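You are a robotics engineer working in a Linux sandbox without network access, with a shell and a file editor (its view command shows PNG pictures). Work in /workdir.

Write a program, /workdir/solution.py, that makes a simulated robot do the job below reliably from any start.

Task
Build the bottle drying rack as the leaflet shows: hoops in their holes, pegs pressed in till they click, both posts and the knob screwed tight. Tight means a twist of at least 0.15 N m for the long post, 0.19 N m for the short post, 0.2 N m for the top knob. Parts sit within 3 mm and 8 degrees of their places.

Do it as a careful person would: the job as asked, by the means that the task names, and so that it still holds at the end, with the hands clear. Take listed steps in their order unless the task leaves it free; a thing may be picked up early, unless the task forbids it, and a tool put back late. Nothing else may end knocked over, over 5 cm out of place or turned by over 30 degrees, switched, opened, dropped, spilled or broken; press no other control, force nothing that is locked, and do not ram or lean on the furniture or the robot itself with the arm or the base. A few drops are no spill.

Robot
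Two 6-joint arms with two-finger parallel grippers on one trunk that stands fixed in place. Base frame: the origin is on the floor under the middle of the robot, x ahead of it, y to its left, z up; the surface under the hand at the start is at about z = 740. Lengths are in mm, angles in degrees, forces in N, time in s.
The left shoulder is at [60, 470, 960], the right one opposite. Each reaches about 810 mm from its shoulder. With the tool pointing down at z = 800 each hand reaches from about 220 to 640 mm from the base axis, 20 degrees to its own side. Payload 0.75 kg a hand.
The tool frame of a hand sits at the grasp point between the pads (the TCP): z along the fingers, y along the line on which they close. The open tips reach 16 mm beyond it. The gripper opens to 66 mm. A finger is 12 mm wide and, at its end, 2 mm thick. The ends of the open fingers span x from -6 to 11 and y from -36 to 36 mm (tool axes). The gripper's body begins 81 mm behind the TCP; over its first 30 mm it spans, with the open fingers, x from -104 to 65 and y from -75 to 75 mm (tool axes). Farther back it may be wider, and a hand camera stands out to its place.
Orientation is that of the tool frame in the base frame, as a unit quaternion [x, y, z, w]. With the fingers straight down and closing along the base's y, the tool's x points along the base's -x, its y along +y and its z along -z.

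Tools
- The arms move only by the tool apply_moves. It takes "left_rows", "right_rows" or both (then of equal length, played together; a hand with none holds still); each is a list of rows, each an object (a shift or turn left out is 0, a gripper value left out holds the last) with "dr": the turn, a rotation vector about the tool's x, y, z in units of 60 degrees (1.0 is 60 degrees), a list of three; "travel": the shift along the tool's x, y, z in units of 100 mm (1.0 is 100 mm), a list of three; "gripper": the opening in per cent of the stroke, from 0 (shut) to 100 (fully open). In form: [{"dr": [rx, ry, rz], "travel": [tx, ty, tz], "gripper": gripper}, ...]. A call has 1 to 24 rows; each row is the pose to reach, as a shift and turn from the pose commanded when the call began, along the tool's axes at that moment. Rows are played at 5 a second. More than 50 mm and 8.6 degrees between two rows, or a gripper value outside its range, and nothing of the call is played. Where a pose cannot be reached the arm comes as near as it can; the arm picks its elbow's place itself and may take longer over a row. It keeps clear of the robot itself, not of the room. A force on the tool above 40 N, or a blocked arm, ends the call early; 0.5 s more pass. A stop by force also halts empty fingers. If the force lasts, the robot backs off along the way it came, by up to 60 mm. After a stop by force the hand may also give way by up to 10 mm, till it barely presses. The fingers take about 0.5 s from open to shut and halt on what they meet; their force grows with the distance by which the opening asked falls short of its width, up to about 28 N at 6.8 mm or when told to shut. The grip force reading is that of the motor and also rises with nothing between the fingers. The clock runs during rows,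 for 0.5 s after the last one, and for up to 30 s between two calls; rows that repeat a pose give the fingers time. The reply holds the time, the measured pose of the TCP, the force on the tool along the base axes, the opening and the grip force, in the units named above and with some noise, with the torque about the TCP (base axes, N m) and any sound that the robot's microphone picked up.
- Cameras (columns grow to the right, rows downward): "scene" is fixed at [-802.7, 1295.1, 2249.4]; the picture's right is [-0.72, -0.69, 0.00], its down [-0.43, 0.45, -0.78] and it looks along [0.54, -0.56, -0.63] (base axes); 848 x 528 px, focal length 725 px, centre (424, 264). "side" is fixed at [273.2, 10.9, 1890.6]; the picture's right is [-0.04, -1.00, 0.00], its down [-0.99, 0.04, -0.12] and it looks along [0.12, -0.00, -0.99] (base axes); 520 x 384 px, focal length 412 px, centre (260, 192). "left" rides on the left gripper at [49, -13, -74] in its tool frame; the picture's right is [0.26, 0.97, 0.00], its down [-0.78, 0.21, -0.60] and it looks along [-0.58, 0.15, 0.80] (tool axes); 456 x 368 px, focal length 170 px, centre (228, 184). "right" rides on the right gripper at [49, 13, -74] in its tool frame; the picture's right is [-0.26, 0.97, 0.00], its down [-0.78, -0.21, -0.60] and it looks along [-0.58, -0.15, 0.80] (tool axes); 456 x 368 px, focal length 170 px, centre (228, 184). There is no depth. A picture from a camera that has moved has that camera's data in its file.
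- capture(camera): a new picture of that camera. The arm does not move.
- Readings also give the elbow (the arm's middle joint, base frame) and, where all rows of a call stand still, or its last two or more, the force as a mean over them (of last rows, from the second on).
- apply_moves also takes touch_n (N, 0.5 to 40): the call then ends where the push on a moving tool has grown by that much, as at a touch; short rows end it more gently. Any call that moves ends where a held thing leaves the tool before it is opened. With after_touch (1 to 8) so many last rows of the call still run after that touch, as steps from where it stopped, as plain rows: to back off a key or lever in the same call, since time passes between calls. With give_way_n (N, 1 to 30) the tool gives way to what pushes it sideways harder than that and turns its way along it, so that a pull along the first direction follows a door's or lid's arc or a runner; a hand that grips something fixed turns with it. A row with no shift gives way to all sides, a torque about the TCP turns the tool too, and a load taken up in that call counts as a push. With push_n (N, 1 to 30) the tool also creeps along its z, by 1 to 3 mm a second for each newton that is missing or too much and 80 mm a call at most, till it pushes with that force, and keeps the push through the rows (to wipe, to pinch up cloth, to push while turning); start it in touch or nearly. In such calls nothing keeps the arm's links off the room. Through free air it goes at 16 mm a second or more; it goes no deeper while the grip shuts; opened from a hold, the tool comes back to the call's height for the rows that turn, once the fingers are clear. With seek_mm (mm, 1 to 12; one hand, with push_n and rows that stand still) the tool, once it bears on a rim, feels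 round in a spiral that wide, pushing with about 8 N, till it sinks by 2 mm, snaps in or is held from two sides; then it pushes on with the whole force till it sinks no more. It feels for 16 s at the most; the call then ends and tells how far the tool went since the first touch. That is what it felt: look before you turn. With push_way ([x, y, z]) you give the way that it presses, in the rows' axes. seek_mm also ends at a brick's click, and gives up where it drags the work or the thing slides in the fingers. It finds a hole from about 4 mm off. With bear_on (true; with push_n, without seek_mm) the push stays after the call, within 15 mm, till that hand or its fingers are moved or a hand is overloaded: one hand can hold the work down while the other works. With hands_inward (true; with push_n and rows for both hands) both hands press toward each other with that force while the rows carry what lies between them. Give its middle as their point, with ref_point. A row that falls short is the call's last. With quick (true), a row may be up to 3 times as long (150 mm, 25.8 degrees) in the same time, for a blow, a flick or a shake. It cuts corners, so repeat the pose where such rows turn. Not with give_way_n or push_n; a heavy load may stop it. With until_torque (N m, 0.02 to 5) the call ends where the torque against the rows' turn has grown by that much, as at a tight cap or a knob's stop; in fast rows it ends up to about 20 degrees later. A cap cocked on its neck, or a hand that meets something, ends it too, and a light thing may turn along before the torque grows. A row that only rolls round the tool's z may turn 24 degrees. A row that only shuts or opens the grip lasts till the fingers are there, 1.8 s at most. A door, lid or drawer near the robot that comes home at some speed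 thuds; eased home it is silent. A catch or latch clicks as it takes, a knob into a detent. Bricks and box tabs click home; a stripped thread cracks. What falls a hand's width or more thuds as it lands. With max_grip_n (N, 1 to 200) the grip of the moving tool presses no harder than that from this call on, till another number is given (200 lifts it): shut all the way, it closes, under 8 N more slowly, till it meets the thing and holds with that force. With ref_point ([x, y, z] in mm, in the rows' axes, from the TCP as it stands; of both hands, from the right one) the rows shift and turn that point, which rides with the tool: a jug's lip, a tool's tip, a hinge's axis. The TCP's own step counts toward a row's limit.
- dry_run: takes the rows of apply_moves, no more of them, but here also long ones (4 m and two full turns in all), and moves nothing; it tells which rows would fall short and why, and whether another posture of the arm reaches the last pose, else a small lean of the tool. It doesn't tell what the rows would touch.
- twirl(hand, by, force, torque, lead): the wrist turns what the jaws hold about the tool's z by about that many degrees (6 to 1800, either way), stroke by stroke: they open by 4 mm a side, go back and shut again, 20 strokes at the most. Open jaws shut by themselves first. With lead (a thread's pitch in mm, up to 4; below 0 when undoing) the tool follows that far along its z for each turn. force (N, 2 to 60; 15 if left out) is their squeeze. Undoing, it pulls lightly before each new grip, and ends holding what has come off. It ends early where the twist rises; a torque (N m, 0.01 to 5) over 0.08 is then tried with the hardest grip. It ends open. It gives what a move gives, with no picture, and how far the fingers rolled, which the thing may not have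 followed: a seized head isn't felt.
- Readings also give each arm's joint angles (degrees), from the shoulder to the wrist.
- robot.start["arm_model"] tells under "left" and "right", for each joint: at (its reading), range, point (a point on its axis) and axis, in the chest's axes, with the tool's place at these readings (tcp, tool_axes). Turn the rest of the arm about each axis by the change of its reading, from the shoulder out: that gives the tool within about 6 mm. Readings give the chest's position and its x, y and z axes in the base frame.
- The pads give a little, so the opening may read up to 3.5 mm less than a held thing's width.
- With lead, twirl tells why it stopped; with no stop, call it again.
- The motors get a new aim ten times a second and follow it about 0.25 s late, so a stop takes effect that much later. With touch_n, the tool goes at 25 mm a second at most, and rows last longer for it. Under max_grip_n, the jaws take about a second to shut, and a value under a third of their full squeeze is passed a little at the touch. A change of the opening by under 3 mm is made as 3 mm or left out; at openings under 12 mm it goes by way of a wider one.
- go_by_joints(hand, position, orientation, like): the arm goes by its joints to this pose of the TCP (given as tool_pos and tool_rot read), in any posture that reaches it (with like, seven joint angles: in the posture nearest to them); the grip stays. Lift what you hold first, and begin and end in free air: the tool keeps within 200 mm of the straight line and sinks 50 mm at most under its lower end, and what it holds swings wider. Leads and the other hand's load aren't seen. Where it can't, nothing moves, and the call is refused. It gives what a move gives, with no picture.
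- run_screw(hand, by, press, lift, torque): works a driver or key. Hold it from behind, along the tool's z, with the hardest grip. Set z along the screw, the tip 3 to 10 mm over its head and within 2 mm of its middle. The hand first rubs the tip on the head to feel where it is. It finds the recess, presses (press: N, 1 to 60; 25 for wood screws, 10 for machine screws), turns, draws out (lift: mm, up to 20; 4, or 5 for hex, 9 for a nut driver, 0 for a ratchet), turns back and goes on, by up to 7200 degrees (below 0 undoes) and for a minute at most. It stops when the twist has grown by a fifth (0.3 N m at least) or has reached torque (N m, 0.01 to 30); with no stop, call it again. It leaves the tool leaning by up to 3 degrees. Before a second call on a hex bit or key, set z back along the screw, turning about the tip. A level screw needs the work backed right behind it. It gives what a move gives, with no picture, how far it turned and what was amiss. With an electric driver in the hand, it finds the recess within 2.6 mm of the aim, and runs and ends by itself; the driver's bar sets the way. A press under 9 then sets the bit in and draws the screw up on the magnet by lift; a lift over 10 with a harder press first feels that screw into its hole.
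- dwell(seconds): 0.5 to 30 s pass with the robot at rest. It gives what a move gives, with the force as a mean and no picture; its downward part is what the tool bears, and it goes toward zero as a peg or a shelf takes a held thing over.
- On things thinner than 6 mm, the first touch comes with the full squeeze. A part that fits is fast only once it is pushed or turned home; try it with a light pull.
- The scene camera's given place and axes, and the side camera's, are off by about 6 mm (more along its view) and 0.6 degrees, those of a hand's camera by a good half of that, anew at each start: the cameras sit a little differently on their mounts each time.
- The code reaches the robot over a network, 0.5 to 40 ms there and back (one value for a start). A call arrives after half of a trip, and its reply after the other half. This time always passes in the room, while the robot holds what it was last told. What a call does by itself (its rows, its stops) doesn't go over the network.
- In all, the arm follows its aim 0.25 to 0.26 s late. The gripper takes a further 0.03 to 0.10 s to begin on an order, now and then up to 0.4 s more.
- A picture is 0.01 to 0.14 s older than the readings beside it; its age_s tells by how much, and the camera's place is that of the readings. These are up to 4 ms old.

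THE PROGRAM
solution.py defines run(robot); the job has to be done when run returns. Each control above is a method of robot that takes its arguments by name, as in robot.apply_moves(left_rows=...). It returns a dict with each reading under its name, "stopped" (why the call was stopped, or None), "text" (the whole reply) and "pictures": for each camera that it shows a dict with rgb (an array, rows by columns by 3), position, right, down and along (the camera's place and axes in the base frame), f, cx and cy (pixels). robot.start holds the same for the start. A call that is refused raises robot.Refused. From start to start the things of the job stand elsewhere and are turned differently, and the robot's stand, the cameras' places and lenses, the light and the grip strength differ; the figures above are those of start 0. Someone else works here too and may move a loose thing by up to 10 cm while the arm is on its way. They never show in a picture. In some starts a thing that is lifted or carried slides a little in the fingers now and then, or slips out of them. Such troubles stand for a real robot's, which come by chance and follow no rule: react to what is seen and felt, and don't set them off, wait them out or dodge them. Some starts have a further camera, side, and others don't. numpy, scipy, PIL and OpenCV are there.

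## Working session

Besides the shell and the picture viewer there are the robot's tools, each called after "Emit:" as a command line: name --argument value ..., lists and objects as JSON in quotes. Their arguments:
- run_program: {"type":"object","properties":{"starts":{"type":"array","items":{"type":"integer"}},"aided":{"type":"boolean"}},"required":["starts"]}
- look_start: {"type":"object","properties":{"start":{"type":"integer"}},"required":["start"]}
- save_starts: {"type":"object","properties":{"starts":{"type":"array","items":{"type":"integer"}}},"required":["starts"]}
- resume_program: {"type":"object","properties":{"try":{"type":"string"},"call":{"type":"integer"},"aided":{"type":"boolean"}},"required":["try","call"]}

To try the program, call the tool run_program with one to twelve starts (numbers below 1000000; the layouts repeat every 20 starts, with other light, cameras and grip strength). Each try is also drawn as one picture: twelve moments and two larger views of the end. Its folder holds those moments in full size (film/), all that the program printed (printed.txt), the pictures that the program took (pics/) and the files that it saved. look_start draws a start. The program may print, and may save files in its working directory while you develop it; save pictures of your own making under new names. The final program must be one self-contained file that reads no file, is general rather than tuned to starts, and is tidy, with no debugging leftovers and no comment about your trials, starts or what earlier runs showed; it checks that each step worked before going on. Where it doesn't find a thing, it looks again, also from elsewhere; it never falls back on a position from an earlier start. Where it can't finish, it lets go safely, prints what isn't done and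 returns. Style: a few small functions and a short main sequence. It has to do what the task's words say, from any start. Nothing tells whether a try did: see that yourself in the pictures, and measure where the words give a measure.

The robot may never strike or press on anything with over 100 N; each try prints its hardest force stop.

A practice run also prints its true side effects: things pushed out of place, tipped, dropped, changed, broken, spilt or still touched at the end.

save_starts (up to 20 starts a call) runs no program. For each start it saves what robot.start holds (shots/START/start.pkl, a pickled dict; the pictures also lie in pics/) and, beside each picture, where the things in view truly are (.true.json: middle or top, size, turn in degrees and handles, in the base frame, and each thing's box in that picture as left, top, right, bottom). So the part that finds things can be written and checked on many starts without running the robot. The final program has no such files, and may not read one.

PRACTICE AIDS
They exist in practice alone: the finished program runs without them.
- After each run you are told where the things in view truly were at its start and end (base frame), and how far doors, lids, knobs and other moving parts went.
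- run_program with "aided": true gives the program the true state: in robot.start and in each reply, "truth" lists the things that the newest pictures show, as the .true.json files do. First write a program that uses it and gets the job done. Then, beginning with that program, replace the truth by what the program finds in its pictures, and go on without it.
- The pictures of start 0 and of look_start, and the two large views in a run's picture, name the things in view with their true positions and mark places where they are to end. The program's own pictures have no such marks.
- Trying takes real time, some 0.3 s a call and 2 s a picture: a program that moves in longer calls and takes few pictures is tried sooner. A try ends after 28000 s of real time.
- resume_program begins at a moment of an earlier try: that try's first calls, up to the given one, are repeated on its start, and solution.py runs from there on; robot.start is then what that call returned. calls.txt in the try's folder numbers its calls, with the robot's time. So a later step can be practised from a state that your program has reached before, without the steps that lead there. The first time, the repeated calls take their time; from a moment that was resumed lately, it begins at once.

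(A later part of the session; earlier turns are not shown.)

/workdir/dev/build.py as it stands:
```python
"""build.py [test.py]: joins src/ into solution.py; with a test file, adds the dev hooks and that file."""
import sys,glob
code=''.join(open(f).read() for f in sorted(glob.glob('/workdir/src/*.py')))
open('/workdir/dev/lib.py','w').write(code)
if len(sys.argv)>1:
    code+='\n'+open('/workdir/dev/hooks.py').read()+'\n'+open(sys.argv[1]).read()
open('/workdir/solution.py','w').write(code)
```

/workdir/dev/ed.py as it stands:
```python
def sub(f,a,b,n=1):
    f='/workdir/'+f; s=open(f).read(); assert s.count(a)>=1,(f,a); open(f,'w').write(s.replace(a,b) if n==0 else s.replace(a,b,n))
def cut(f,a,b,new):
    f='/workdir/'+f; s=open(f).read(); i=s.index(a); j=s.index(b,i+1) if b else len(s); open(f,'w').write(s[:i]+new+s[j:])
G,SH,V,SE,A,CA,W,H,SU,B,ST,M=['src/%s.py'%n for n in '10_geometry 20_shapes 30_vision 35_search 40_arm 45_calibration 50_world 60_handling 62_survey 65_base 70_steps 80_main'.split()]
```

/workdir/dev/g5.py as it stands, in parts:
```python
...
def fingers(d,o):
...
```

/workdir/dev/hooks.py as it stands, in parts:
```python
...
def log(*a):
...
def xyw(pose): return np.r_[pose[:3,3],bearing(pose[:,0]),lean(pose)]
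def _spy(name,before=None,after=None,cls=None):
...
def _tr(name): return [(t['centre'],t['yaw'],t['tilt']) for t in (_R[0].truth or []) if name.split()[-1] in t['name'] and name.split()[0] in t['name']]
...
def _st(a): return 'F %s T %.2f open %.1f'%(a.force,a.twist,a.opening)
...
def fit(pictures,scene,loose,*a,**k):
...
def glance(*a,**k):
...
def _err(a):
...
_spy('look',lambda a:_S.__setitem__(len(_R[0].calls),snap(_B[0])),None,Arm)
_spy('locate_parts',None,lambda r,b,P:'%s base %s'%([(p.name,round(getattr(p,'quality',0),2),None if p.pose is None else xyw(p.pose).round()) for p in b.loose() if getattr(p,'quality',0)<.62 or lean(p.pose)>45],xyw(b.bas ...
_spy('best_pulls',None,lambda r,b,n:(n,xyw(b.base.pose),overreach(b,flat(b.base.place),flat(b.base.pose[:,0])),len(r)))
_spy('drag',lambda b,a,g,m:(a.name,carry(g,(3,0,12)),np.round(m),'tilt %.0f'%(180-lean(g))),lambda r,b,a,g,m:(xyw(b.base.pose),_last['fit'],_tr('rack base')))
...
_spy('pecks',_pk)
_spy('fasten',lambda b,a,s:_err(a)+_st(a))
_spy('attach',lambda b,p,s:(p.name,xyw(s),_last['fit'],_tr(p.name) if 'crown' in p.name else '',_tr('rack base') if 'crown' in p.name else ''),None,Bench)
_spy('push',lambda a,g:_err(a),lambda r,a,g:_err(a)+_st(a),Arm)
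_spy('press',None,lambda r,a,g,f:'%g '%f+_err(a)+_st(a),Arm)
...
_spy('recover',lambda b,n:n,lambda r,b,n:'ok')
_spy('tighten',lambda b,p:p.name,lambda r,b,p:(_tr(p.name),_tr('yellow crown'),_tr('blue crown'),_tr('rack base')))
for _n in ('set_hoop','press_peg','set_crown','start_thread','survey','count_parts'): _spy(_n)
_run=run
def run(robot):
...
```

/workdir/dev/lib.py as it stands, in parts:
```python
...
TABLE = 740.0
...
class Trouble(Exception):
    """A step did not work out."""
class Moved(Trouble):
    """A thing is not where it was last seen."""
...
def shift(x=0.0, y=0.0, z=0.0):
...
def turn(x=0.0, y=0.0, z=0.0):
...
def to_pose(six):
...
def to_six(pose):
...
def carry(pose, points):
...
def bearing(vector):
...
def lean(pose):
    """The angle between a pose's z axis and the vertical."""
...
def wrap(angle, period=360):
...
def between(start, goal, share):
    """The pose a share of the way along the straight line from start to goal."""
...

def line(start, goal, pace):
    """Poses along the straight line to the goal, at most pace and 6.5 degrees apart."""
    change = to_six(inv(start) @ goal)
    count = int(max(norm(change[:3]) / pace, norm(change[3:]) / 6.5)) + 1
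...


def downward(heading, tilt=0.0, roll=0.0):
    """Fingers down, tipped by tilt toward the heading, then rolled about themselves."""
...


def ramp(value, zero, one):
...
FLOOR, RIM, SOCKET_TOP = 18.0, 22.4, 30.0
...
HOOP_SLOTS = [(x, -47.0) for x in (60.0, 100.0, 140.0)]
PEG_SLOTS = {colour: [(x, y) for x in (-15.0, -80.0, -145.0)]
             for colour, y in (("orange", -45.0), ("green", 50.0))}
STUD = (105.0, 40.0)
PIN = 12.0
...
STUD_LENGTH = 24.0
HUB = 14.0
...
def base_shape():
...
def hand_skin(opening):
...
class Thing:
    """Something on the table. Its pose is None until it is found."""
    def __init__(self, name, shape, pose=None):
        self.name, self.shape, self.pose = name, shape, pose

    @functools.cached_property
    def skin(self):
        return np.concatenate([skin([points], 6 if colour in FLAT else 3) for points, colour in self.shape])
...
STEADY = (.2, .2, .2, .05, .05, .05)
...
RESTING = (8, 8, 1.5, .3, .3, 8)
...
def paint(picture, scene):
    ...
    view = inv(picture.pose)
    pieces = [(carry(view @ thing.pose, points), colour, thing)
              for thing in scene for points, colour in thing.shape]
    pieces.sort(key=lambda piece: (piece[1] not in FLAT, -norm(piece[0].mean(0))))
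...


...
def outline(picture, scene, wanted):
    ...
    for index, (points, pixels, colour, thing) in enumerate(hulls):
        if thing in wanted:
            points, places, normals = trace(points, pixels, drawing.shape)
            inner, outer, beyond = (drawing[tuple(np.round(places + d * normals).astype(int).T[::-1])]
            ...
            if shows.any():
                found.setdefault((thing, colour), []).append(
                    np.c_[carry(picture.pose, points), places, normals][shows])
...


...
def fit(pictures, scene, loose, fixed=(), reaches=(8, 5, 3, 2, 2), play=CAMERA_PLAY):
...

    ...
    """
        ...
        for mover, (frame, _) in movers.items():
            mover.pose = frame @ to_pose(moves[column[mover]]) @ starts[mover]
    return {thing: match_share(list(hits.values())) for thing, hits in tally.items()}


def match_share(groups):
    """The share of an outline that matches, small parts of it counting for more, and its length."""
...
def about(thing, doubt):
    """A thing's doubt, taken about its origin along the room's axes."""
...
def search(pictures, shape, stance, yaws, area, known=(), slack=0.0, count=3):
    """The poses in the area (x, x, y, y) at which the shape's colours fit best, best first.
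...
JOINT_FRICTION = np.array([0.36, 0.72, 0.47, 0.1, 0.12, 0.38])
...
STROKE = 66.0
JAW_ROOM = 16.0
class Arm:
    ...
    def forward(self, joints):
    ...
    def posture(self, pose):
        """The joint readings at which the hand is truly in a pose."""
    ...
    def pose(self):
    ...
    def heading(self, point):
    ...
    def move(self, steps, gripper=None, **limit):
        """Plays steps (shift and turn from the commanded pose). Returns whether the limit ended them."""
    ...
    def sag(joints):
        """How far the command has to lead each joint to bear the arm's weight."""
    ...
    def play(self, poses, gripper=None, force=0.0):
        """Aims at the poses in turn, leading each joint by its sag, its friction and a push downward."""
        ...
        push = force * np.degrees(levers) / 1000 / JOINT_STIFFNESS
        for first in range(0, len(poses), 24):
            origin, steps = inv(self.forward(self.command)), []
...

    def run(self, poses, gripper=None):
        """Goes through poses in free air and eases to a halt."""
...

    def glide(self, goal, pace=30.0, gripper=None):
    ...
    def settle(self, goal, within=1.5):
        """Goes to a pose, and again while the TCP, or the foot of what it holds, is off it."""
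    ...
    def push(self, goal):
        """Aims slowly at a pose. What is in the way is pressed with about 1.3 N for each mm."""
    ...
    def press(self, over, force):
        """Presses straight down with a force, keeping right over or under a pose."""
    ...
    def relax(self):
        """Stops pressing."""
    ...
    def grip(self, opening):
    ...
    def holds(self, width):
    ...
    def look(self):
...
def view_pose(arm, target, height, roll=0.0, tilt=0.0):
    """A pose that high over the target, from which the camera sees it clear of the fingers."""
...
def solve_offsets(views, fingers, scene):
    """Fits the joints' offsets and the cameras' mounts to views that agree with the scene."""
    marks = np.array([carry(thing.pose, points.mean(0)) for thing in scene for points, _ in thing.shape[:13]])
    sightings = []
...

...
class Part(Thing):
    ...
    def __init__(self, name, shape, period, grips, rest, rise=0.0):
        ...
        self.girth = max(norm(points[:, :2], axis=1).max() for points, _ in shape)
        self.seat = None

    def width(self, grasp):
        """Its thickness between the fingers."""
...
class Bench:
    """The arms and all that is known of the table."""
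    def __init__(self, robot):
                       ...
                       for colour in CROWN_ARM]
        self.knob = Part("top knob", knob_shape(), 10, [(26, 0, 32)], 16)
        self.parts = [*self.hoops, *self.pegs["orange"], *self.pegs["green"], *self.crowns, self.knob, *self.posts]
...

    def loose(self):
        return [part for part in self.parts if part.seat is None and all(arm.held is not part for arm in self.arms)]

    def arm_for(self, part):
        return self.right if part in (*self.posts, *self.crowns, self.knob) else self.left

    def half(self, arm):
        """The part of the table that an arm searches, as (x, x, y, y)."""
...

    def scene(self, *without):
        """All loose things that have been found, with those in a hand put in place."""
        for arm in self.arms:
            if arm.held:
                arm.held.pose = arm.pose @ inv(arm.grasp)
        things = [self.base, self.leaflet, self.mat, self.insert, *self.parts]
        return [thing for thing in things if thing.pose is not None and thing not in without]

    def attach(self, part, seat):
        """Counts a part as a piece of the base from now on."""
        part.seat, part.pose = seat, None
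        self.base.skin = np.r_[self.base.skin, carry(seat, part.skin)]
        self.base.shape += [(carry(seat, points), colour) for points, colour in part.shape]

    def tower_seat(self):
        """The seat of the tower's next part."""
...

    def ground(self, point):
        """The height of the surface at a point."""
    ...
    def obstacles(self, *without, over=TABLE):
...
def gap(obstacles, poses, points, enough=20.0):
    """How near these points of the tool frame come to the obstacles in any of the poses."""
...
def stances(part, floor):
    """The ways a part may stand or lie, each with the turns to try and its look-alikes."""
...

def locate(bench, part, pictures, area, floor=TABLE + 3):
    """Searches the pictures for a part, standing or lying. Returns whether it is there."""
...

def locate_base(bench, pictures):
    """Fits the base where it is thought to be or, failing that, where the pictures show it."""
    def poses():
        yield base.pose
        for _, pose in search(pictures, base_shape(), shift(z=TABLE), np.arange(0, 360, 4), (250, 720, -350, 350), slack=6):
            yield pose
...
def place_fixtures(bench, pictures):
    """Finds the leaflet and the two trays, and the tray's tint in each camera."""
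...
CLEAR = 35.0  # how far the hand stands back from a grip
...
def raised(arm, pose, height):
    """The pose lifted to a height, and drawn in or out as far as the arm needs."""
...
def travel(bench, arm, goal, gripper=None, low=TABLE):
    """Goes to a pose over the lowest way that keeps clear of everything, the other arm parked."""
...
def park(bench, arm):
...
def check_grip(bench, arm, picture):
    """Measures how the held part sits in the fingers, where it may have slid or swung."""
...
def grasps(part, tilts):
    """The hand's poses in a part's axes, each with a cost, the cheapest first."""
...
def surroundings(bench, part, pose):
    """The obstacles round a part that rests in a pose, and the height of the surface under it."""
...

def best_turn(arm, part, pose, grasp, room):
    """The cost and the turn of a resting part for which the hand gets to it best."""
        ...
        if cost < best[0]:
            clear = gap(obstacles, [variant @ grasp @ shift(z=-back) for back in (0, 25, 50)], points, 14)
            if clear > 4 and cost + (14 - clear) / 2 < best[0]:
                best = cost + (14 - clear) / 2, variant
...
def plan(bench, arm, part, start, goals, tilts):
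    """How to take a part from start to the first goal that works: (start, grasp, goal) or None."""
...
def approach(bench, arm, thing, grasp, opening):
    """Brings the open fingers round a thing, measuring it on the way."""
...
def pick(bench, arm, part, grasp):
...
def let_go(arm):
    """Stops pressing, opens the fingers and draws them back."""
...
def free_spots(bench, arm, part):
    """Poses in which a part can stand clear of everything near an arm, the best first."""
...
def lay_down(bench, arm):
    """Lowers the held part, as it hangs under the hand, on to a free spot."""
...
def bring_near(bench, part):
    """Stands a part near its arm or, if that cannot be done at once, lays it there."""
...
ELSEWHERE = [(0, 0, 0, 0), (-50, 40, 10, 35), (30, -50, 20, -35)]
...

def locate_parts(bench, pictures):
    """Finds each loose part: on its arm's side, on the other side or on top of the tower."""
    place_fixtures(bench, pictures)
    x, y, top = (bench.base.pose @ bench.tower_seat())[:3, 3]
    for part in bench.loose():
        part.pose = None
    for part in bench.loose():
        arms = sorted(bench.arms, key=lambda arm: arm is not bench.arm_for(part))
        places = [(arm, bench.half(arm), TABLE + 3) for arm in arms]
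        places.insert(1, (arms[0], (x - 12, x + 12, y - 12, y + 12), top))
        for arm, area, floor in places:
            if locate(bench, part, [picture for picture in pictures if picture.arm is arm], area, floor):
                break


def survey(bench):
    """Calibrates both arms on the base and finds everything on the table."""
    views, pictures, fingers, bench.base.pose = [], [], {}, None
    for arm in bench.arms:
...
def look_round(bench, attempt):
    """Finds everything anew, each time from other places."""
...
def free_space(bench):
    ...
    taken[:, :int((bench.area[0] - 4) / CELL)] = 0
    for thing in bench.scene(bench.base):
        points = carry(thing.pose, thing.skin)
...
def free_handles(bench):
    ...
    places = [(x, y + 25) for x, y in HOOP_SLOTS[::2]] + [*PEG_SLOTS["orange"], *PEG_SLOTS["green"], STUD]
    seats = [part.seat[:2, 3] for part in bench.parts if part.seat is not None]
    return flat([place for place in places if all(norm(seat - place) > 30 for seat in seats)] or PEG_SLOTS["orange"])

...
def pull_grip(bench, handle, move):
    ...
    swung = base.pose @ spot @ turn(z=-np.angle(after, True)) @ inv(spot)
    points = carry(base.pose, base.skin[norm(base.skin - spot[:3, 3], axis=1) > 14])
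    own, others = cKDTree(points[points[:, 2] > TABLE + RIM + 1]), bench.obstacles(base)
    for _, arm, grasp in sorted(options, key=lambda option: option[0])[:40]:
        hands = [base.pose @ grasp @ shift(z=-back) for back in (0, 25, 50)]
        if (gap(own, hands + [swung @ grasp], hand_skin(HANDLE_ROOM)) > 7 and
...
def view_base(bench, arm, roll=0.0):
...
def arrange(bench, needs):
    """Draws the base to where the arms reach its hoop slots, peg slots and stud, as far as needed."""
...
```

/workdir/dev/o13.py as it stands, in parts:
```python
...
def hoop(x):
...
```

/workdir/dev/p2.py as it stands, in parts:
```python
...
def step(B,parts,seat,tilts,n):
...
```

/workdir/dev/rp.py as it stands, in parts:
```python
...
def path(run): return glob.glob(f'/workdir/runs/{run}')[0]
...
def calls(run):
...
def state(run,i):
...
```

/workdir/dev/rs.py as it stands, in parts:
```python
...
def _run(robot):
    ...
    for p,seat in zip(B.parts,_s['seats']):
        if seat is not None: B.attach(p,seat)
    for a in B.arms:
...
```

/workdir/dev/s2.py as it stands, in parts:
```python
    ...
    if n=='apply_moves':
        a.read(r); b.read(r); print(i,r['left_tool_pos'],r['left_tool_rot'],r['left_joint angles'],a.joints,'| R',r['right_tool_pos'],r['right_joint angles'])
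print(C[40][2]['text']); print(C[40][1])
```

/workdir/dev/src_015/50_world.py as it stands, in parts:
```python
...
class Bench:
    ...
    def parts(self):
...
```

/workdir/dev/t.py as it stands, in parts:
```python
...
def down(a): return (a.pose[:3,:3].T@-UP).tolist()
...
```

View /workdir/runs/016_start117/film.png

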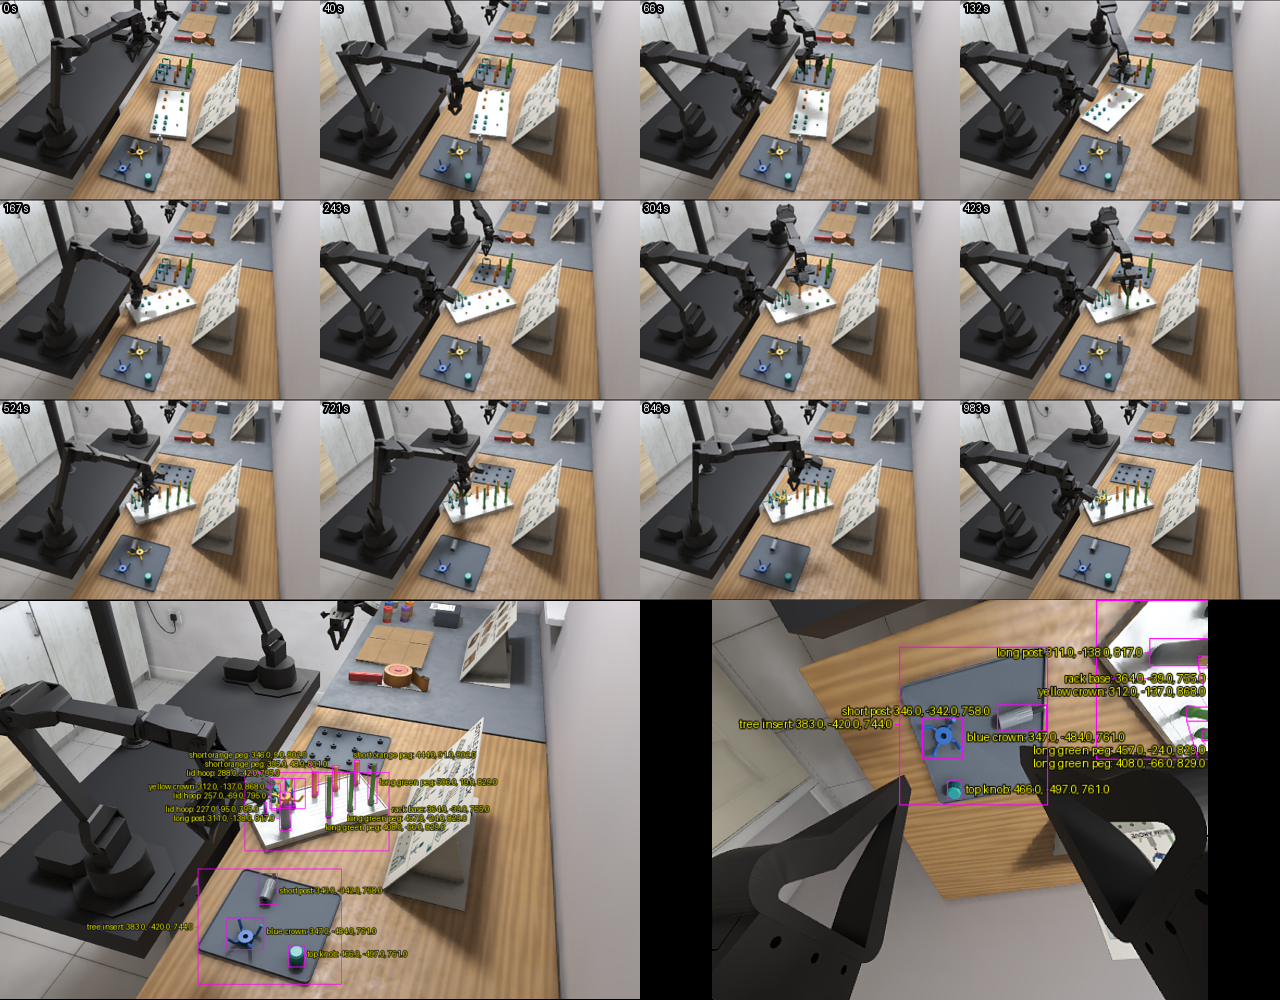

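```bash
cd /workdir/dev; python3 - <<'E'
from rp import *
C=calls('016_start104')
for i in range(len(C)-5,len(C)):
    r=C[i][2]
    if 'right_tool_pos' in r: print(i,C[i][0],r['right_tool_pos'],r['right_joint angles'],r['text'][:200].replace('\n',' | '))
B,a,p=state('016_start117',450)
part=B.posts[1]; a=B.right
spots=free_spots(B,a,part)
way=plan(B,a,part,part.pose,spots,range(0,75,8))
part.pose,grasp,goal=way
g=part.pose@grasp@shift(z=-CLEAR); ob=B.obstacles(); pts=hand_skin(42)
print(xyw(g),a.posture(g))
for h in range(0,260,25):
    q=raised(a,g,g[2,3]+h); print(h,q[:3,3],a.posture(q),gap(ob,[q],pts),gap(ob,[g@shift(z=-h)],pts))
E
```

```text
432 apply_moves [207.7, -214.6, 837.5] [35.6, 4.0, 0.0, 152.8, 94.1, 37.6, 17.8] t: 731.5 | left_tool_pos: [300.3, 441.9, 1028.8] | left_tool_rot: [0.017, 1.0, 0.009, 0.0] | left_contact_force: [1.4, 1.0, 0.9] | left_torque: [0.02, -0.01, -0.03] | left_opening: 65.9 | left_gripper_force: 0.0 | 
433 apply_moves [207.7, -214.6, 837.4] [35.6, 4.0, 0.0, 152.8, 94.1, 37.6, 17.8] t: 732.2 | left_tool_pos: [300.2, 441.9, 1028.8] | left_tool_rot: [0.017, 1.0, 0.009, 0.0] | left_contact_force: [0.7, 0.3, 0.3] | left_torque: [0.02, 0.03, -0.05] | left_opening: 65.9 | left_gripper_force: 0.0 | l
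434 apply_moves [207.6, -214.7, 837.3] [35.6, 4.1, 0.0, 152.8, 94.1, 37.6, 17.8] t: 733.1 | left_tool_pos: [300.2, 441.9, 1028.8] | left_tool_rot: [0.017, 1.0, 0.009, 0.0] | left_contact_force: [1.0, 1.1, 0.6] | left_torque: [-0.01, 0.02, -0.03] | left_opening: 65.9 | left_gripper_force: 0.0 | 
435 apply_moves [207.5, -214.7, 837.3] [35.7, 4.1, 0.0, 152.8, 94.1, 37.6, 17.8] t: 734.0 | left_tool_pos: [300.1, 441.9, 1028.8] | left_tool_rot: [0.017, 1.0, 0.009, 0.0] | left_contact_force: [1.4, -0.5, -0.6] | left_torque: [0.01, 0.0, -0.04] | left_opening: 65.9 | left_gripper_force: 0.0 | 
436 apply_moves [207.6, -214.6, 836.4] [35.9, 4.1, 0.0, 152.9, 94.8, 37.3, 17.7] t: 735.4 | left_tool_pos: [300.1, 441.9, 1028.8] | left_tool_rot: [0.017, 1.0, 0.009, 0.0] | left_contact_force: [0.2, -0.3, -0.3] | left_mean force: [1.36, 0.08, 0.13] | left_torque: [0.01, -0.02, -0.05] | left_
[ 342.7 -315.6  791.9  -85.1  146. ] [ 46.7  39.9 102.6 -33.1  62.8 -31.4]
0 [ 342.7 -315.6  791.9] [ 46.7  39.9 102.6 -33.1  62.8 -31.4] 9.53372108865781 9.53372108865781
25 [ 342.7 -315.6  816.9] [ 46.7  36.2 102.4 -32.3  66.2 -33.4] 2.865572548182136 2.113007258854072
50 [ 342.7 -315.6  841.9] [ 46.7  32.7 101.9 -31.6  69.7 -35.4] 1.3889318116154674 0.5491931402585122
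75 [ 342.7 -315.6  866.9] [ 46.7  29.5 100.9 -31.   73.4 -37.4] 1.1849382693413726 1.0696348771215405
100 [ 342.7 -315.6  891.9] [ 46.7  26.6  99.6 -30.5  77.2 -39.3] 17.05149485301787 3.8178413639163487
125 [ 342.7 -315.6  916.9] [ 46.7  24.   97.9 -30.2  81.1 -41.3] 20.0 20.0
150 [ 342.7 -315.6  941.9] [ 46.7  21.7  95.8 -30.   85.1 -43.2] 20.0 20.0
175 [ 342.7 -315.6  966.9] [ 46.7  19.7  93.3 -30.   89.2 -45.1] 20.0 20.0
200 [ 342.7 -315.6  991.9] [ 46.7  18.1  90.4 -30.   93.2 -47.1] 20.0 20.0
225 [ 342.7 -315.6 1016.9] [ 46.7  16.8  87.1 -30.3  97.3 -49.1] 20.0 20.0
250 [ 342.7 -315.6 1041.9] [ 46.7  15.9  83.4 -30.6 101.5 -51.1] 20.0 20.0
```

```bash
cd /workdir && cp -r src /tmp/src_016 && cat > /tmp/e1.py <<'E'
import sys; sys.path.insert(0,'/workdir/dev')
from ed import *
# geometry
cut(G,'def line(start','def downward','''def line(start, goal, pace, angle=6.5):
    """Poses along the straight line to the goal, at most that many mm and degrees apart."""
    change = to_six(inv(start) @ goal)
    count = int(max(norm(change[:3]) / pace, norm(change[3:]) / angle)) + 1
    return [between(start, goal, (i + 1) / count) for i in range(count)]


''')
sub(SH,'''        self.name, self.shape, self.pose = name, shape, pose
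''','''        self.name, self.shape, self.pose = name, shape, pose
        self.seat = None     # its pose on the base, once it is in place
        self.carrier = self  # the base, once it is fast on it
''')
# vision: riders
sub(V,"        if thing in wanted:\n","        if thing.carrier in wanted:\n")
sub(V,"found.setdefault((thing, colour), [])","found.setdefault((thing.carrier, colour), [])")
sub(V,'''            mover.pose = frame @ to_pose(moves[column[mover]]) @ starts[mover]
''','''            mover.pose = frame @ to_pose(moves[column[mover]]) @ starts[mover]
        for thing in scene:
            if thing.carrier is not thing:
                thing.pose = thing.carrier.pose @ thing.seat
''')
sub(CA,"thing.shape[:13]","thing.shape")
# arm
cut(A,"        for first in range(0, len(poses), 24):","    def run(self",'''        aims = [self.forward(self.command)]
        for target in map(self.posture, poses):
            moving = abs(target - joints) > 0.06
            lead = np.where(moving, np.sign(target - joints) * JOINT_FRICTION, lead)
            joints = np.where(moving, target, joints)
            aims += line(aims[-1], self.forward(joints + self.sag(joints) + lead + push), 49, 8.4)
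        for first in range(0, len(aims) - 1, 24):
            self.move([to_six(inv(aims[first]) @ aim) for aim in aims[first + 1:first + 25]], gripper)

''')
# world
sub(W,"        self.seat = None\n","")
cut(W,"    def loose(self):","    def arm_for",'''    def loose(self):
        return [part for part in self.parts if part.seat is None and all(arm.held is not part for arm in self.arms)]

    def seated(self):
        return [part for part in self.parts if part.seat is not None]

''')
cut(W,"    def scene(self","    def ground",'''    def scene(self, *without):
        """All things that have been found, with those in a hand or on the base put in place."""
        for part in self.seated():
            part.pose = self.base.pose @ part.seat
        for arm in self.arms:
            if arm.held:
                arm.held.pose = arm.pose @ inv(arm.grasp)
        things = [self.base, self.leaflet, self.mat, self.insert, *self.parts]
        return [thing for thing in things if thing.pose is not None and thing not in without]

    def tower_seat(self):
        """The seat of the tower's next part."""
        return shift(*STUD, FLOOR + sum(part.rise for part in self.seated()))

''')
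sub(W,"[(26, 0, 32)]","[(29, 0, 32)]")
cut(W,"def locate(bench","def locate_base",'''def likeness(bench, part, pose, pictures):
    """Fits a part to the pictures, starting from a pose. Returns how well it matches, and its pose."""
    trial, views = Thing(part.name, part.shape, pose), [copy.copy(picture) for picture in pictures]
    share, length = fit(views, bench.scene(part) + [trial], about(trial, RESTING), (), (6, 5, 4, 3, 2, 2))[trial]
    return share * ramp(length, 20, 60), trial.pose


def locate(bench, part, pictures, area, floor=TABLE + 3):
    """Searches the pictures for a part, standing or lying. Returns its pose or None."""
    best = 0.5, None
    for stance, yaws, variants in stances(part, floor):
        for score, pose in search(pictures, part.shape, stance, yaws, area, bench.scene(part)):
            for variant in variants if score > 0.35 else ():
                guess = shift(z=bench.ground(carry(pose, part.middle)) - floor) @ pose @ variant
                share, found = likeness(bench, part, guess, pictures)
                if share * score ** 0.5 > best[0]:
                    best = share * score ** 0.5, found
        if best[0] > 0.7:
            break
    return best[1]


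''')
sub(W,"search(pictures, base_shape(), shift","search(pictures, base.shape, shift")
# handling
sub(H,'''            clear = gap(obstacles, [variant @ grasp @ shift(z=-back) for back in (0, 25, 50)], points, 14)
''','''            clear = gap(obstacles, way_in(variant @ grasp), points, 14)
''')
sub(H,'''def best_turn(''','''def way_in(hand):
    """Poses on the hand's way to a grip: down from above, then along its fingers."""
    back = hand @ shift(z=-CLEAR)
    return [hand, hand @ shift(z=-CLEAR / 2), *(shift(z=height) @ back for height in range(0, 120, 20))]


def best_turn(''')
# survey
cut(SU,"def locate_parts","def survey",'''def locate_parts(bench, pictures):
    """Finds each loose part where it was before or else on its arm's side, on the tower or elsewhere."""
    place_fixtures(bench, pictures)
    x, y, top = (bench.base.pose @ bench.tower_seat())[:3, 3]
    for part in bench.loose():
        if part.pose is not None:
            share, pose = likeness(bench, part, part.pose, pictures)
            part.pose = pose if share > 0.6 else None
    for part in bench.loose():
        arms = sorted(bench.arms, key=lambda arm: arm is not bench.arm_for(part))
        places = [(arm, bench.half(arm), TABLE + 3) for arm in arms]
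        places.insert(1, (arms[0], (x - 12, x + 12, y - 12, y + 12), top))
        for arm, area, floor in places:
            if part.pose is None:
                part.pose = locate(bench, part, [picture for picture in pictures if picture.arm is arm], area, floor)


''')
# base
sub(B,"for thing in bench.scene(bench.base):","for thing in bench.scene(bench.base, *bench.seated()):")
sub(B,"    seats = [part.seat[:2, 3] for part in bench.parts if part.seat is not None]\n","    seats = [part.seat[:2, 3] for part in bench.seated()]\n")
cut(B,"    points = carry(base.pose, base.skin","    for _, arm, grasp in sorted(options",'''    points = np.concatenate([base.skin, *(carry(part.seat, part.skin) for part in bench.seated())])
    points = carry(base.pose, points[(norm(points - spot[:3, 3], axis=1) > 14) & (points[:, 2] > RIM + 1)])
    own, others = cKDTree(points), bench.obstacles(base, *bench.seated())
''')
sub(B,"hands = [base.pose @ grasp @ shift(z=-back) for back in (0, 25, 50)]","hands = way_in(base.pose @ grasp)")
E
python3 /tmp/e1.py && cat > src/70_steps.py <<'E'


# ------------------------------------------------------------------ putting parts in place

NUDGES = [(0, 0), (0, 0), (1.4, 0), (-1.4, 0), (0, 1.4), (0, -1.4)]
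SLANTS = (0, 8, 16, 24, 32, 40, 48, 55)


def over(bench, arm, seat, height):
    """The hand's pose in which the held part is that high over its seat."""
    return shift(z=height) @ bench.base.pose @ seat @ arm.grasp


def clearance(bench, arm, seat):
    """How high the held part's foot is over its seat."""
    return (arm.pose @ inv(arm.grasp) - bench.base.pose @ seat)[2, 3]


def next_seat(bench, slots):
    """The free slot that is farthest from the left arm."""
    seats = [shift(*slot, FLOOR) for slot in slots if all(norm(part.seat[:2, 3] - slot) > 10 for part in bench.seated())]
    return max(seats, key=lambda seat: norm((bench.base.pose @ seat)[:3, 3] - bench.left.shoulder))


def fetch(bench, parts, seat, tilts):
    """Gets one of these like parts in hand. Returns the arm, and the seat turned to suit its grip."""
    arm, goal = bench.arm_for(parts[0]), bench.base.pose @ seat
    if arm.held:
        goal = best_turn(arm, arm.held, goal, arm.grasp, surroundings(bench, arm.held, goal))[1]
        if goal is None:
            raise Trouble(f"the {arm.held} sits badly in the hand")
        return arm, inv(bench.base.pose) @ goal
    seen = sorted((part for part in parts if part.seat is None and part.pose is not None),
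                  key=lambda part: (lean(part.pose) < 45, -norm(part.place - arm.shoulder)))
    if not seen:
        raise Trouble(f"no {parts[0]} is to be seen")
    for _ in range(4):
        for part in seen:
            way = plan(bench, arm, part, part.pose, [goal], tilts)
            if way:
                part.pose, grasp, goal = way
                seat = inv(bench.base.pose) @ goal
                pick(bench, arm, part, grasp)
                return arm, seat
        if not bring_near(bench, seen[0]):
            break
    raise Trouble(f"there is no way to bring the {parts[0]} to its place")


def pecks(bench, arm, seat, mouth, forces):
    """Tries the held part again and again at the mouth of its seat, which lies that high over it.

    Yields at each push how high the part stays. A hoop is measured beside its sockets, as
    its feet do not show against them.
    """
    aside = 20 * (arm.held in bench.hoops) * np.sign(carry(inv(bench.base.pose @ seat), arm.shoulder)[0])
    for nudge in NUDGES:
        travel(bench, arm, over(bench, arm, seat @ shift(aside), mouth + 20))
        check_grip(bench, arm, glance(bench, arm, bench.base))
        arm.glide(over(bench, arm, seat, mouth + 7), pace=6)
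        picture = glance(bench, arm, bench.base)
        if not aside:
            check_grip(bench, arm, picture)
        aim = shift(*nudge) @ over(bench, arm, seat, mouth)
        arm.settle(shift(z=3) @ aim, within=1.2)
        arm.push(shift(z=-3) @ aim)
        for force in forces:
            arm.press(aim, force)
            yield clearance(bench, arm, seat)
        arm.glide(shift(z=15) @ arm.pose, pace=6)
    raise Trouble(f"the {arm.held} does not go in")


def lower(bench, arm, seat, mouth, forces):
    for height in pecks(bench, arm, seat, mouth, forces):
        if height < mouth - 4:
            return


def misfit(bench, part, seat, pictures):
    """How the pictures show a part shifted and turned from its seat, as a pose, or None if they do not."""
    place = bench.base.pose @ seat
    seen = Thing(part.name, part.shape, place)
    share, length = fit(pictures, bench.scene(part) + [seen], about(seen, (1, 1, 2, 3, 3, 5)), [bench.base],
                        (8, 6, 4, 3, 2, 2), STEADY)[seen]
    return inv(place) @ seen.pose if share > 0.4 and length > 15 else None


def set_on(bench, parts, seat, mouth):
    """Sets a part loosely in its place, lets go and checks that it sits there."""
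    arm, seat = fetch(bench, parts, seat, SLANTS)
    part = arm.held
    lower(bench, arm, seat, mouth, (4, 6))
    arm.push(over(bench, arm, seat, -2))
    let_go(arm)
    error = misfit(bench, part, seat, [glance(bench, arm, bench.base)])
    if error is None or norm(error[:3, 3]) > 5 or lean(error) > 8 or abs(bearing(error[:, 0])) > 4:
        raise Trouble(f"the {part} does not sit in its place")
    part.seat = seat


def set_hoop(bench):
    arrange(bench, (1, .25, .25))
    set_on(bench, bench.hoops, next_seat(bench, HOOP_SLOTS), PIN)


def pinch(bench, hoop):
    """Shuts the fingers on a hoop's top and lets go, which stands it upright in its sockets."""
    place = bench.base.pose @ hoop.seat
    room, options = surroundings(bench, hoop, place), []
    for arm, (cost, grasp) in itertools.product(bench.arms, grasps(hoop, SLANTS)):
        effort, variant = best_turn(arm, hoop, place, grasp, room)
        if variant is not None and hoop.width(grasp) < 20:
            options.append((cost + effort, arm, inv(bench.base.pose) @ variant @ grasp))
    if not options:
        raise Trouble("a hoop leans and no hand gets to it")
    _, arm, grasp = min(options, key=lambda option: option[0])
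    approach(bench, arm, bench.base, grasp, 2 * JAW_ROOM)
    arm.grip(0)
    let_go(arm)


def straighten_hoops(bench):
    """Looks at the hoops, which have play in their sockets, and pinches those that lean."""
    for _ in range(4):
        middle = carry(bench.base.pose, (*HOOP_SLOTS[1], 0))
        arm, pictures = min(bench.arms, key=lambda arm: norm(middle - arm.shoulder)), []
        for roll in (-40, 40):
            travel(bench, arm, view_pose(arm, middle, 270, roll), STROKE)
            pictures.append(glance(bench, arm, bench.base))
        errors = {hoop: misfit(bench, hoop, hoop.seat, pictures) for hoop in bench.hoops}
        leaning = [hoop for hoop, error in errors.items()
                   if error is not None and abs(carry(error, hoop.middle)[0]) > 2.4]
        if not leaning:
            return
        pinch(bench, leaning[0])
    raise Trouble("a hoop does not stand upright")


def press_peg(bench, colour):
    """Presses a peg into its socket till it clicks."""
    arrange(bench, (0, 1, .7))
    arm, seat = fetch(bench, bench.pegs[colour], next_seat(bench, PEG_SLOTS[colour]), SLANTS)
    peg, snaps = arm.held, arm.snaps
    lower(bench, arm, seat, PIN, (4, 7, 10))
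    for force in range(10, 30, 3):
        arm.press(over(bench, arm, seat, 0), force)
        if arm.snaps > snaps:
            peg.seat, peg.carrier = seat, bench.base
            return let_go(arm)
    raise Trouble(f"the {peg} does not click")


# ------------------------------------------------------------------ the tower

WRIST = 150.0  # how far the wrist rolls each way
TIGHT = {"long post": 0.15, "short post": 0.19, "top knob": 0.2}  # N m
WRIST_FRICTION = 0.1


def set_crown(bench, crown):
    arrange(bench, (0, 0, 1))
    set_on(bench, [crown], bench.tower_seat(), STUD_LENGTH)
    crown.carrier = bench.base


def start_thread(bench, part):
    """Sets a post or the knob on its stud and turns it, till a light pull no longer lifts it."""
    arrange(bench, (0, 0, 1))
    arm, seat = fetch(bench, [part], bench.tower_seat(), (0,))
    seat = seat @ turn(z=WRIST / 2 + arm.posture(over(bench, arm, seat, 0))[5])
    for height in pecks(bench, arm, seat, 13 if part is bench.posts[0] else STUD_LENGTH - HUB, (4,)):
        part.seat, foot = seat, shift(*(arm.pose @ inv(arm.grasp))[:3, 3])
        arm.play([shift(z=angle / 180) @ foot @ turn(z=angle) @ inv(foot) @ arm.pose
                  for angle in np.linspace(0, -1.5 * WRIST, 30)], force=2)
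        arm.relax()
        height = clearance(bench, arm, seat)
        arm.play([shift(z=5) @ arm.pose] * 3)
        if clearance(bench, arm, seat) < height + 3:
            arm.play([shift(z=height - clearance(bench, arm, seat)) @ arm.pose] * 2)
            return let_go(arm)
        part.seat = None


def stroke(bench, part):
    """Takes hold of a part on its thread and turns it on. Returns the twist it bears in the end."""
    arm, (hold, _, width) = bench.right, part.grips[0]
    place = carry(bench.base.pose @ part.seat, (0, 0, hold + 1))
    grasp = inv(bench.base.pose) @ shift(*place) @ downward(arm.heading(place))
    travel(bench, arm, bench.base.pose @ grasp @ shift(z=-30), width + JAW_ROOM)
    glance(bench, arm, bench.base)
    arm.roll(-WRIST)
    arm.settle(bench.base.pose @ grasp @ turn(z=-WRIST))
    arm.grip(0)
    if not arm.holds(width):
        part.seat = None
        raise Moved(part)
    twists = [0.0]
    if arm.roll(2 * WRIST - 10, until_torque=0.15):
        while len(twists) < 10 and twists[-1] < 0.42 and arm.joints[5] < 163:
            arm.move(np.tile([0, 0, 0, 0, 0, 5.0], (3, 1)))
            twists.append(arm.twist)
    let_go(arm)
    arm.roll(-arm.joints[5])
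    return np.mean(twists[-2:]) - WRIST_FRICTION


def screw_on(bench, part):
    """Screws a post or the knob down, stroke by stroke, till it is tight."""
    if part.seat is None:
        start_thread(bench, part)
    twists = []
    while len(twists) < 9 and sum(twist > 0.08 for twist in twists) < 3:
        twists.append(stroke(bench, part))
        if twists[-1] > TIGHT[part.name]:
            break
    else:
        if max(twists) <= 0.08:
            part.seat = None
            raise Trouble(f"the {part} has not taken its thread")
        print(f"Not sure: the fingers slip on the {part} at {max(twists):.2f} N m")
    part.carrier = bench.base
E
cat > src/80_main.py <<'E'


# ------------------------------------------------------------------ the job

ATTEMPTS = 6


def back_off(bench, arm):
    """Gets a hand clear of the work. It keeps a loose part that it still holds."""
    if arm.held and arm.held.seat is None and arm.holds(arm.width):
        arm.relax()
        arm.glide(raised(arm, arm.pose, arm.pose[2, 3] + 30), pace=7)
    elif arm.held or arm.pose[2, 3] < TABLE + 245:
        let_go(arm)
    park(bench, arm)


def recover(bench, attempt):
    """Takes stock after a mishap. A part in hand gets a second try before it is laid down."""
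    for arm in sorted(bench.arms, key=lambda arm: arm.pose[2, 3]):
        back_off(bench, arm)
    for arm in bench.arms:
        if arm.held:
            view_base(bench, arm, ELSEWHERE[attempt % len(ELSEWHERE)][3])
            if attempt % 3:
                return
            lay_down(bench, arm)
            park(bench, arm)
    look_round(bench, attempt - 1)


def persist(bench, step, *details):
    """Does a step, and does it again after each mishap."""
    for attempt in range(ATTEMPTS):
        try:
            if attempt and bench.area:
                recover(bench, attempt)
            return step(bench, *details)
        except Trouble as trouble:
            print(f"{step.__name__}: {trouble}")
    raise Trouble(f"{step.__name__} failed {ATTEMPTS} times")


def stand_down(bench, arm):
    """Leaves a hand empty and clear of the rack."""
    try:
        back_off(bench, arm)
        if arm.held:
            lay_down(bench, arm)
            park(bench, arm)
    except Trouble as trouble:
        print(f"Not parked: {trouble}")


def build(bench):
    persist(bench, survey)
    persist(bench, count_parts)
    for _ in HOOP_SLOTS:
        persist(bench, set_hoop)
    persist(bench, straighten_hoops)
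    for colour, slots in PEG_SLOTS.items():
        for _ in slots:
            persist(bench, press_peg, colour)
    for post, crown in zip(bench.posts, bench.crowns):
        persist(bench, screw_on, post)
        persist(bench, set_crown, crown)
    persist(bench, screw_on, bench.knob)
    persist(bench, straighten_hoops)


def run(robot):
    bench = Bench(robot)
    try:
        build(bench)
    except Trouble as trouble:
        print(f"Not done: {trouble}. Not in place: {[part for part in bench.parts if part.seat is None]}")
    for arm in sorted(bench.arms, key=lambda arm: arm.pose[2, 3]):
        stand_down(bench, arm)
E
cat > /tmp/e2.py <<'E'
import sys; sys.path.insert(0,'/workdir/dev')
from ed import *
sub('dev/rp.py',"        if seat is not None: B.attach(p,seat)","        if seat is not None: p.seat=seat; p.carrier=p if p in B.hoops else B.base")
sub('dev/rs.py',"        if seat is not None: B.attach(p,seat)","        if seat is not None: p.seat=seat; p.carrier=p if p in B.hoops else B.base")
cut('dev/hooks.py',"_spy('fasten'","_spy('push'",'''def _crowns():
    b=_tr('rack base')
    return b and [(n[0],wrap(t[1]-b[0][1],90)) for n in('yellow crown','blue crown') for t in _tr(n) if t[0][2]>860]
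def _hoops(): return [t[2] for t in _tr('hoop')]
_spy('misfit',None,lambda r,b,p,s,P:(p.name,s[0,3],None if r is None else (to_six(r),'mid %.1f'%carry(r,p.middle)[0]),_last['fit'].split()[-5 if 0 else len(p.name.split())],_hoops() if 'hoop' in p.name else _crowns()))
_spy('pinch',lambda b,h:h.seat[0,3])
_spy('let_go',lambda a:(_err(a),_st(a)) if a.held and a.held.seat is not None else None)
_spy('play',None,lambda r,a,P,*x,**k:(_err(a),_st(a)) if a.held and a.held.seat is not None else None,Arm)
_spy('move',None,lambda r,a,S,*x,**k:'step q6 %.0f '%a.joints[5]+_st(a) if len(S)==3 and S[0][5]==5 else None,Arm)
_spy('stroke',None,lambda r,b,p:'%.2f'%r)
''')
cut('dev/hooks.py',"_spy('tighten'","_run=run",'''_spy('screw_on',lambda b,p:p.name,lambda r,b,p:(_B[0].right.look() and _tr(p.name),_crowns(),_tr('rack base')))
for _n in ('set_hoop','press_peg','set_crown','start_thread','survey','count_parts','straighten_hoops'): _spy(_n,None,lambda r,*a:'ok')
''')
cut('dev/hooks.py',"_spy('locate_parts'","_spy('best_pulls'",'''_spy('locate_parts',None,lambda r,b,P:'%s base %s'%([(p.name,None if p.pose is None else xyw(p.pose).round()) for p in b.loose() if p.pose is None or lean(p.pose)>10],xyw(b.base.pose)))
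''')
E
python3 /tmp/e2.py; python3 dev/build.py dev/t0.py; python3 -m pyflakes dev/lib.py 2>&1 | head; grep -n "attach\|quality\|THREAD" src/*
```

```text
python3.13: No module named pyflakes
src/45_calibration.py:19:    quality = fit([blend], [tips, roots], {}, [tips], (16, 12, 8, 5, 3, 2, 2), (4, 4, 8, .5, .5, .5))
src/45_calibration.py:20:    if quality[tips][0] < 0.6:
src/45_calibration.py:83:    quality = np.median(abs(misses(best)))
src/45_calibration.py:86:    return quality
```

```bash
cd /workdir && cat > /tmp/e3.py <<'E'
import sys; sys.path.insert(0,'/workdir/dev')
from ed import *
sub(ST,"for height in pecks(bench, arm, seat, 13 if","for _ in pecks(bench, arm, seat, 13 if")
sub(ST,"twists[-1] < 0.42 and","min(twists[-2:]) < 0.38 and")
sub(ST,"    part.seat = seat\n\n\ndef set_hoop","    part.seat = seat @ turn(z=bearing(error[:, 0]))\n\n\ndef set_hoop")
sub(ST,'''def pinch(bench, hoop):
    """Shuts the fingers on a hoop's top and lets go, which stands it upright in its sockets."""''','''def pinch(bench, hoop, error):
    """Takes a leaning hoop by its top and stands it upright in its sockets."""''')
sub(ST,'''    approach(bench, arm, bench.base, grasp, 2 * JAW_ROOM)
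    arm.grip(0)
''','''    aside = (hoop.seat @ error - hoop.seat)[:3] @ (inv(hoop.seat) @ grasp)[:, 3]
    approach(bench, arm, bench.base, shift(*aside) @ grasp, hoop.width(inv(hoop.seat) @ grasp) + JAW_ROOM)
    arm.grip(0)
    arm.settle(bench.base.pose @ grasp)
''')
sub(ST,"pinch(bench, leaning[0])","pinch(bench, leaning[0], errors[leaning[0]])")
sub('dev/hooks.py',"lambda b,h:h.seat","lambda b,h,e:h.seat")
E
python3 /tmp/e3.py; cat > dev/st.py <<'E'
import sys,re,glob
for f in sorted(glob.glob(f'/workdir/runs/{sys.argv[1]}_*/log.txt'),key=lambda f:int(re.findall(r'start(\d+)',f)[0])):
    out=[]; n=0; name=''; fo=''; last=''; tw=[]; prev=''
    for l in open(f):
        w=l.split()
        if w and w[0]=='Traceback': out.append('CRASH')
        if len(w)<3: continue
        if w[2]=='pecks': name=w[3][0]+(w[4][0] if len(w)>4 and w[3] in('long','short','top') else ''); n=0; fo=''
        if w[2]=='push' and len(w)>3 and w[3]!='->' and name and float(re.findall(r'[-\d.]+',l.split('foot')[1])[2] if 'foot' in l else 0)>(10.5 if name not in 'yb' else 23.5): n+=1
        if w[2]=='!!' and 'snap' in l: fo='?'
        elif w[2]=='!!' and 'torque' not in l and 'twist' not in l: out.append('{%s %s}'%(w[0],' '.join(w[3:]).replace('stopped in row','').replace('; the commanded pose is now the measured one','')[:70]))
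        elif w[2]=='press' and fo=='?': fo='@'+w[4]
        if w[2] in('set_hoop','press_peg','set_crown','start_thread') and w[3]=='->': out.append(f'{name}{n if n!=1 else ""}{fo}'); name=''
        if w[2]=='screw_on' and w[3]!='->': tw=[]
        if w[2]=='stroke': tw.append(w[4])
        if w[2]=='screw_on' and w[3]=='->': out.append('(%d:%s %s)'%(len(tw),','.join(t for t in tw if t[0]!='-'),''.join('%s%.0f'%(a,float(b)) for a,b in re.findall(r"\('([yb])', ([-\d.]+)\)",l))))
        if w[2]=='drag' and w[3]!='->': out.append('D')
        if w[2]=='pinch': out.append('PINCH')
        if w[2]=='SABOTAGE': out.append('<%s>'%' '.join(w[3:]))
        if w[2]=='put_down' and w[3]!='->': out.append('P')
        if w[2]=='TROUBLE': out.append('[%s %s]'%(w[0],' '.join(w[4:])[:60]))
        if w[2] in('END','Traceback'): out.append(w[2])
        if w[0].isdigit(): last=' '.join(w[:2])
    print(re.findall(r'start(\d+)',f)[0].rjust(3),' '.join(out).replace('D D','DD').replace('D D','DD'),'|',last)
E
python3 dev/build.py dev/t0.py; cat dev/p0.py dev/p2.py
```

```text
from ds import *
def bench(s):
    f=f'/workdir/dev/cache/start{s}.pkl'
    if not os.path.exists(f):
        C=pickle.load(open(f'/workdir/runs/{runname(s)}log.pkl','rb')); st={k:v for k,v in C[-1][2].items() if k!='pictures'}; pickle.dump({**{k:v for k,v in C[0][2].items() if k!='pictures'},**st},open(f,'wb'))
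    class R: start=pickle.load(open(f,'rb'))
    B=Bench(R); cal,poses,B.area=pickle.load(open(f'/workdir/dev/cache/cal{s}.pkl','rb'))
    for a,c in zip((B.left,B.right),cal): a.offsets,a.mount,a.cast=c
    for t,p in zip((B.base,B.leaflet,B.mat,B.insert),poses): t.pose=p
    for p,q in zip(B.parts,pickle.load(open(f'/workdir/dev/cache/parts{s}.pkl','rb'))): p.pose=q
    return B
if __name__=='__main__':
  for s in range(20):
    B=bench(s); pts=np.concatenate([carry(t.pose,t.skin) for t in (B.mat,B.insert,B.leaflet)]); pts=pts[pts[:,2]<770][::3]; ob=pts[:,0]+1j*pts[:,1]; ob=ob[abs(ob.imag)<420]
    X,Y,W=np.meshgrid(np.arange(280,600,10),np.arange(-140,200,10),np.arange(-270,-30,6)); c=(X+1j*Y).ravel(); u=np.exp(1j*np.radians(W.ravel()))
    SL,SR=60+470j,60-470j
    pg=np.max([abs(c+u*complex(*p)-SL)-(660 if k=='orange' else 650) for k in PEG_SLOTS for p in PEG_SLOTS[k]],0)
    hp=np.max([np.minimum(abs(c+u*(complex(*p)+85j)-SL),abs(c+u*(complex(*p)-85j)-SL))-575 for p in HOOP_SLOTS],0)
    sd=abs(c+u*complex(*STUD)-SR)-530
    edge=np.min([(c+u*complex(a*180,b*90)).real for a in(-1,1) for b in(-1,1)],0)-B.area[0]
    out=''
    for name,cost in (('all',np.max([pg,hp,sd*2],0)),('h+p',np.maximum(pg,hp)),('p+t',np.maximum(pg,sd*2))):
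        for i in np.argsort(cost+1e3*(edge<5)):
            l=(ob-c[i])/u[i]
            if np.maximum(abs(l.real)-180,abs(l.imag)-90).min()>10: break
        out+=' | %s %4.0f (%d,%d,%d) sd%4.0f'%(name,cost[i],c[i].real,c[i].imag,np.angle(u[i],1),sd[i])
    print('%2d'%s,xyw(B.base.pose)[[0,1,3]].round(),out)
"""dry run of the planner: no robot"""
from top import *
import lib
def fake_pick(b,a,p,g):
    a.held,a.grasp=p,g; OUT.append('%s%.0f%s'%(p.name[0],180-lean(g),'f' if g[1,1]<-.5 or g[0,1]>.5 else '')+('/%d'%g[2,3] if 'green' in p.name else ''))
def fake_put(b,a,pose):
    a.held.pose=pose; a.held=None; OUT.append('>%s'%('up' if lean(pose)<5 else 'LY'))
def fake_drag(b,a,g,m):
    c,u=pulled(flat(b.base.place),flat(b.base.pose[:,0]),flat(carry(g,(3,0,12))),m); b.base.pose=shift(c.real,c.imag,740)@turn(z=np.angle(u,1)); OUT.append('d%s%.0f'%(a.name[0],180-lean(g)))
lib.pick,lib.put_down,lib.drag=fake_pick,fake_put,fake_drag
lib.travel=lambda *a,**k:None
def step(B,parts,seat,tilts,n):
    arrange(B,n); o=str(overreach(B,flat(B.base.place),flat(B.base.pose[:,0])).round().astype(int))
    if o!=getattr(B,'o',0): OUT.append(o); B.o=o
    a,seat=fetch(B,parts,seat(),tilts); p=a.held; a.held=None; B.attach(p,seat)
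ims=[]
for s in map(int,sys.argv[1:]):
    B=bench(s); OUT=[]; t0=time.time()
    try:
        for slot in HOOP_SLOTS: step(B,B.hoops,lambda:next_seat(B,HOOP_SLOTS),SLANTS,(1,.25,.25))
        for c in PEG_SLOTS:
            for slot in PEG_SLOTS[c]: step(B,B.pegs[c],lambda:next_seat(B,PEG_SLOTS[c]),SLANTS,(0,1,.7))
        for p,t in ((B.posts[0],(0,)),(B.crowns[0],SLANTS),(B.posts[1],(0,)),(B.crowns[1],SLANTS),(B.knob,(0,))): step(B,[p],B.tower_seat,t,(0,0,1))
    except Trouble as e: OUT.append('TROUBLE '+str(e))
    print('%2d'%s,' '.join(OUT),'%ds'%(time.time()-t0),flush=True); ims.append(top(B,str(s)))
show(ims,4,'p%s'%sys.argv[1])
```

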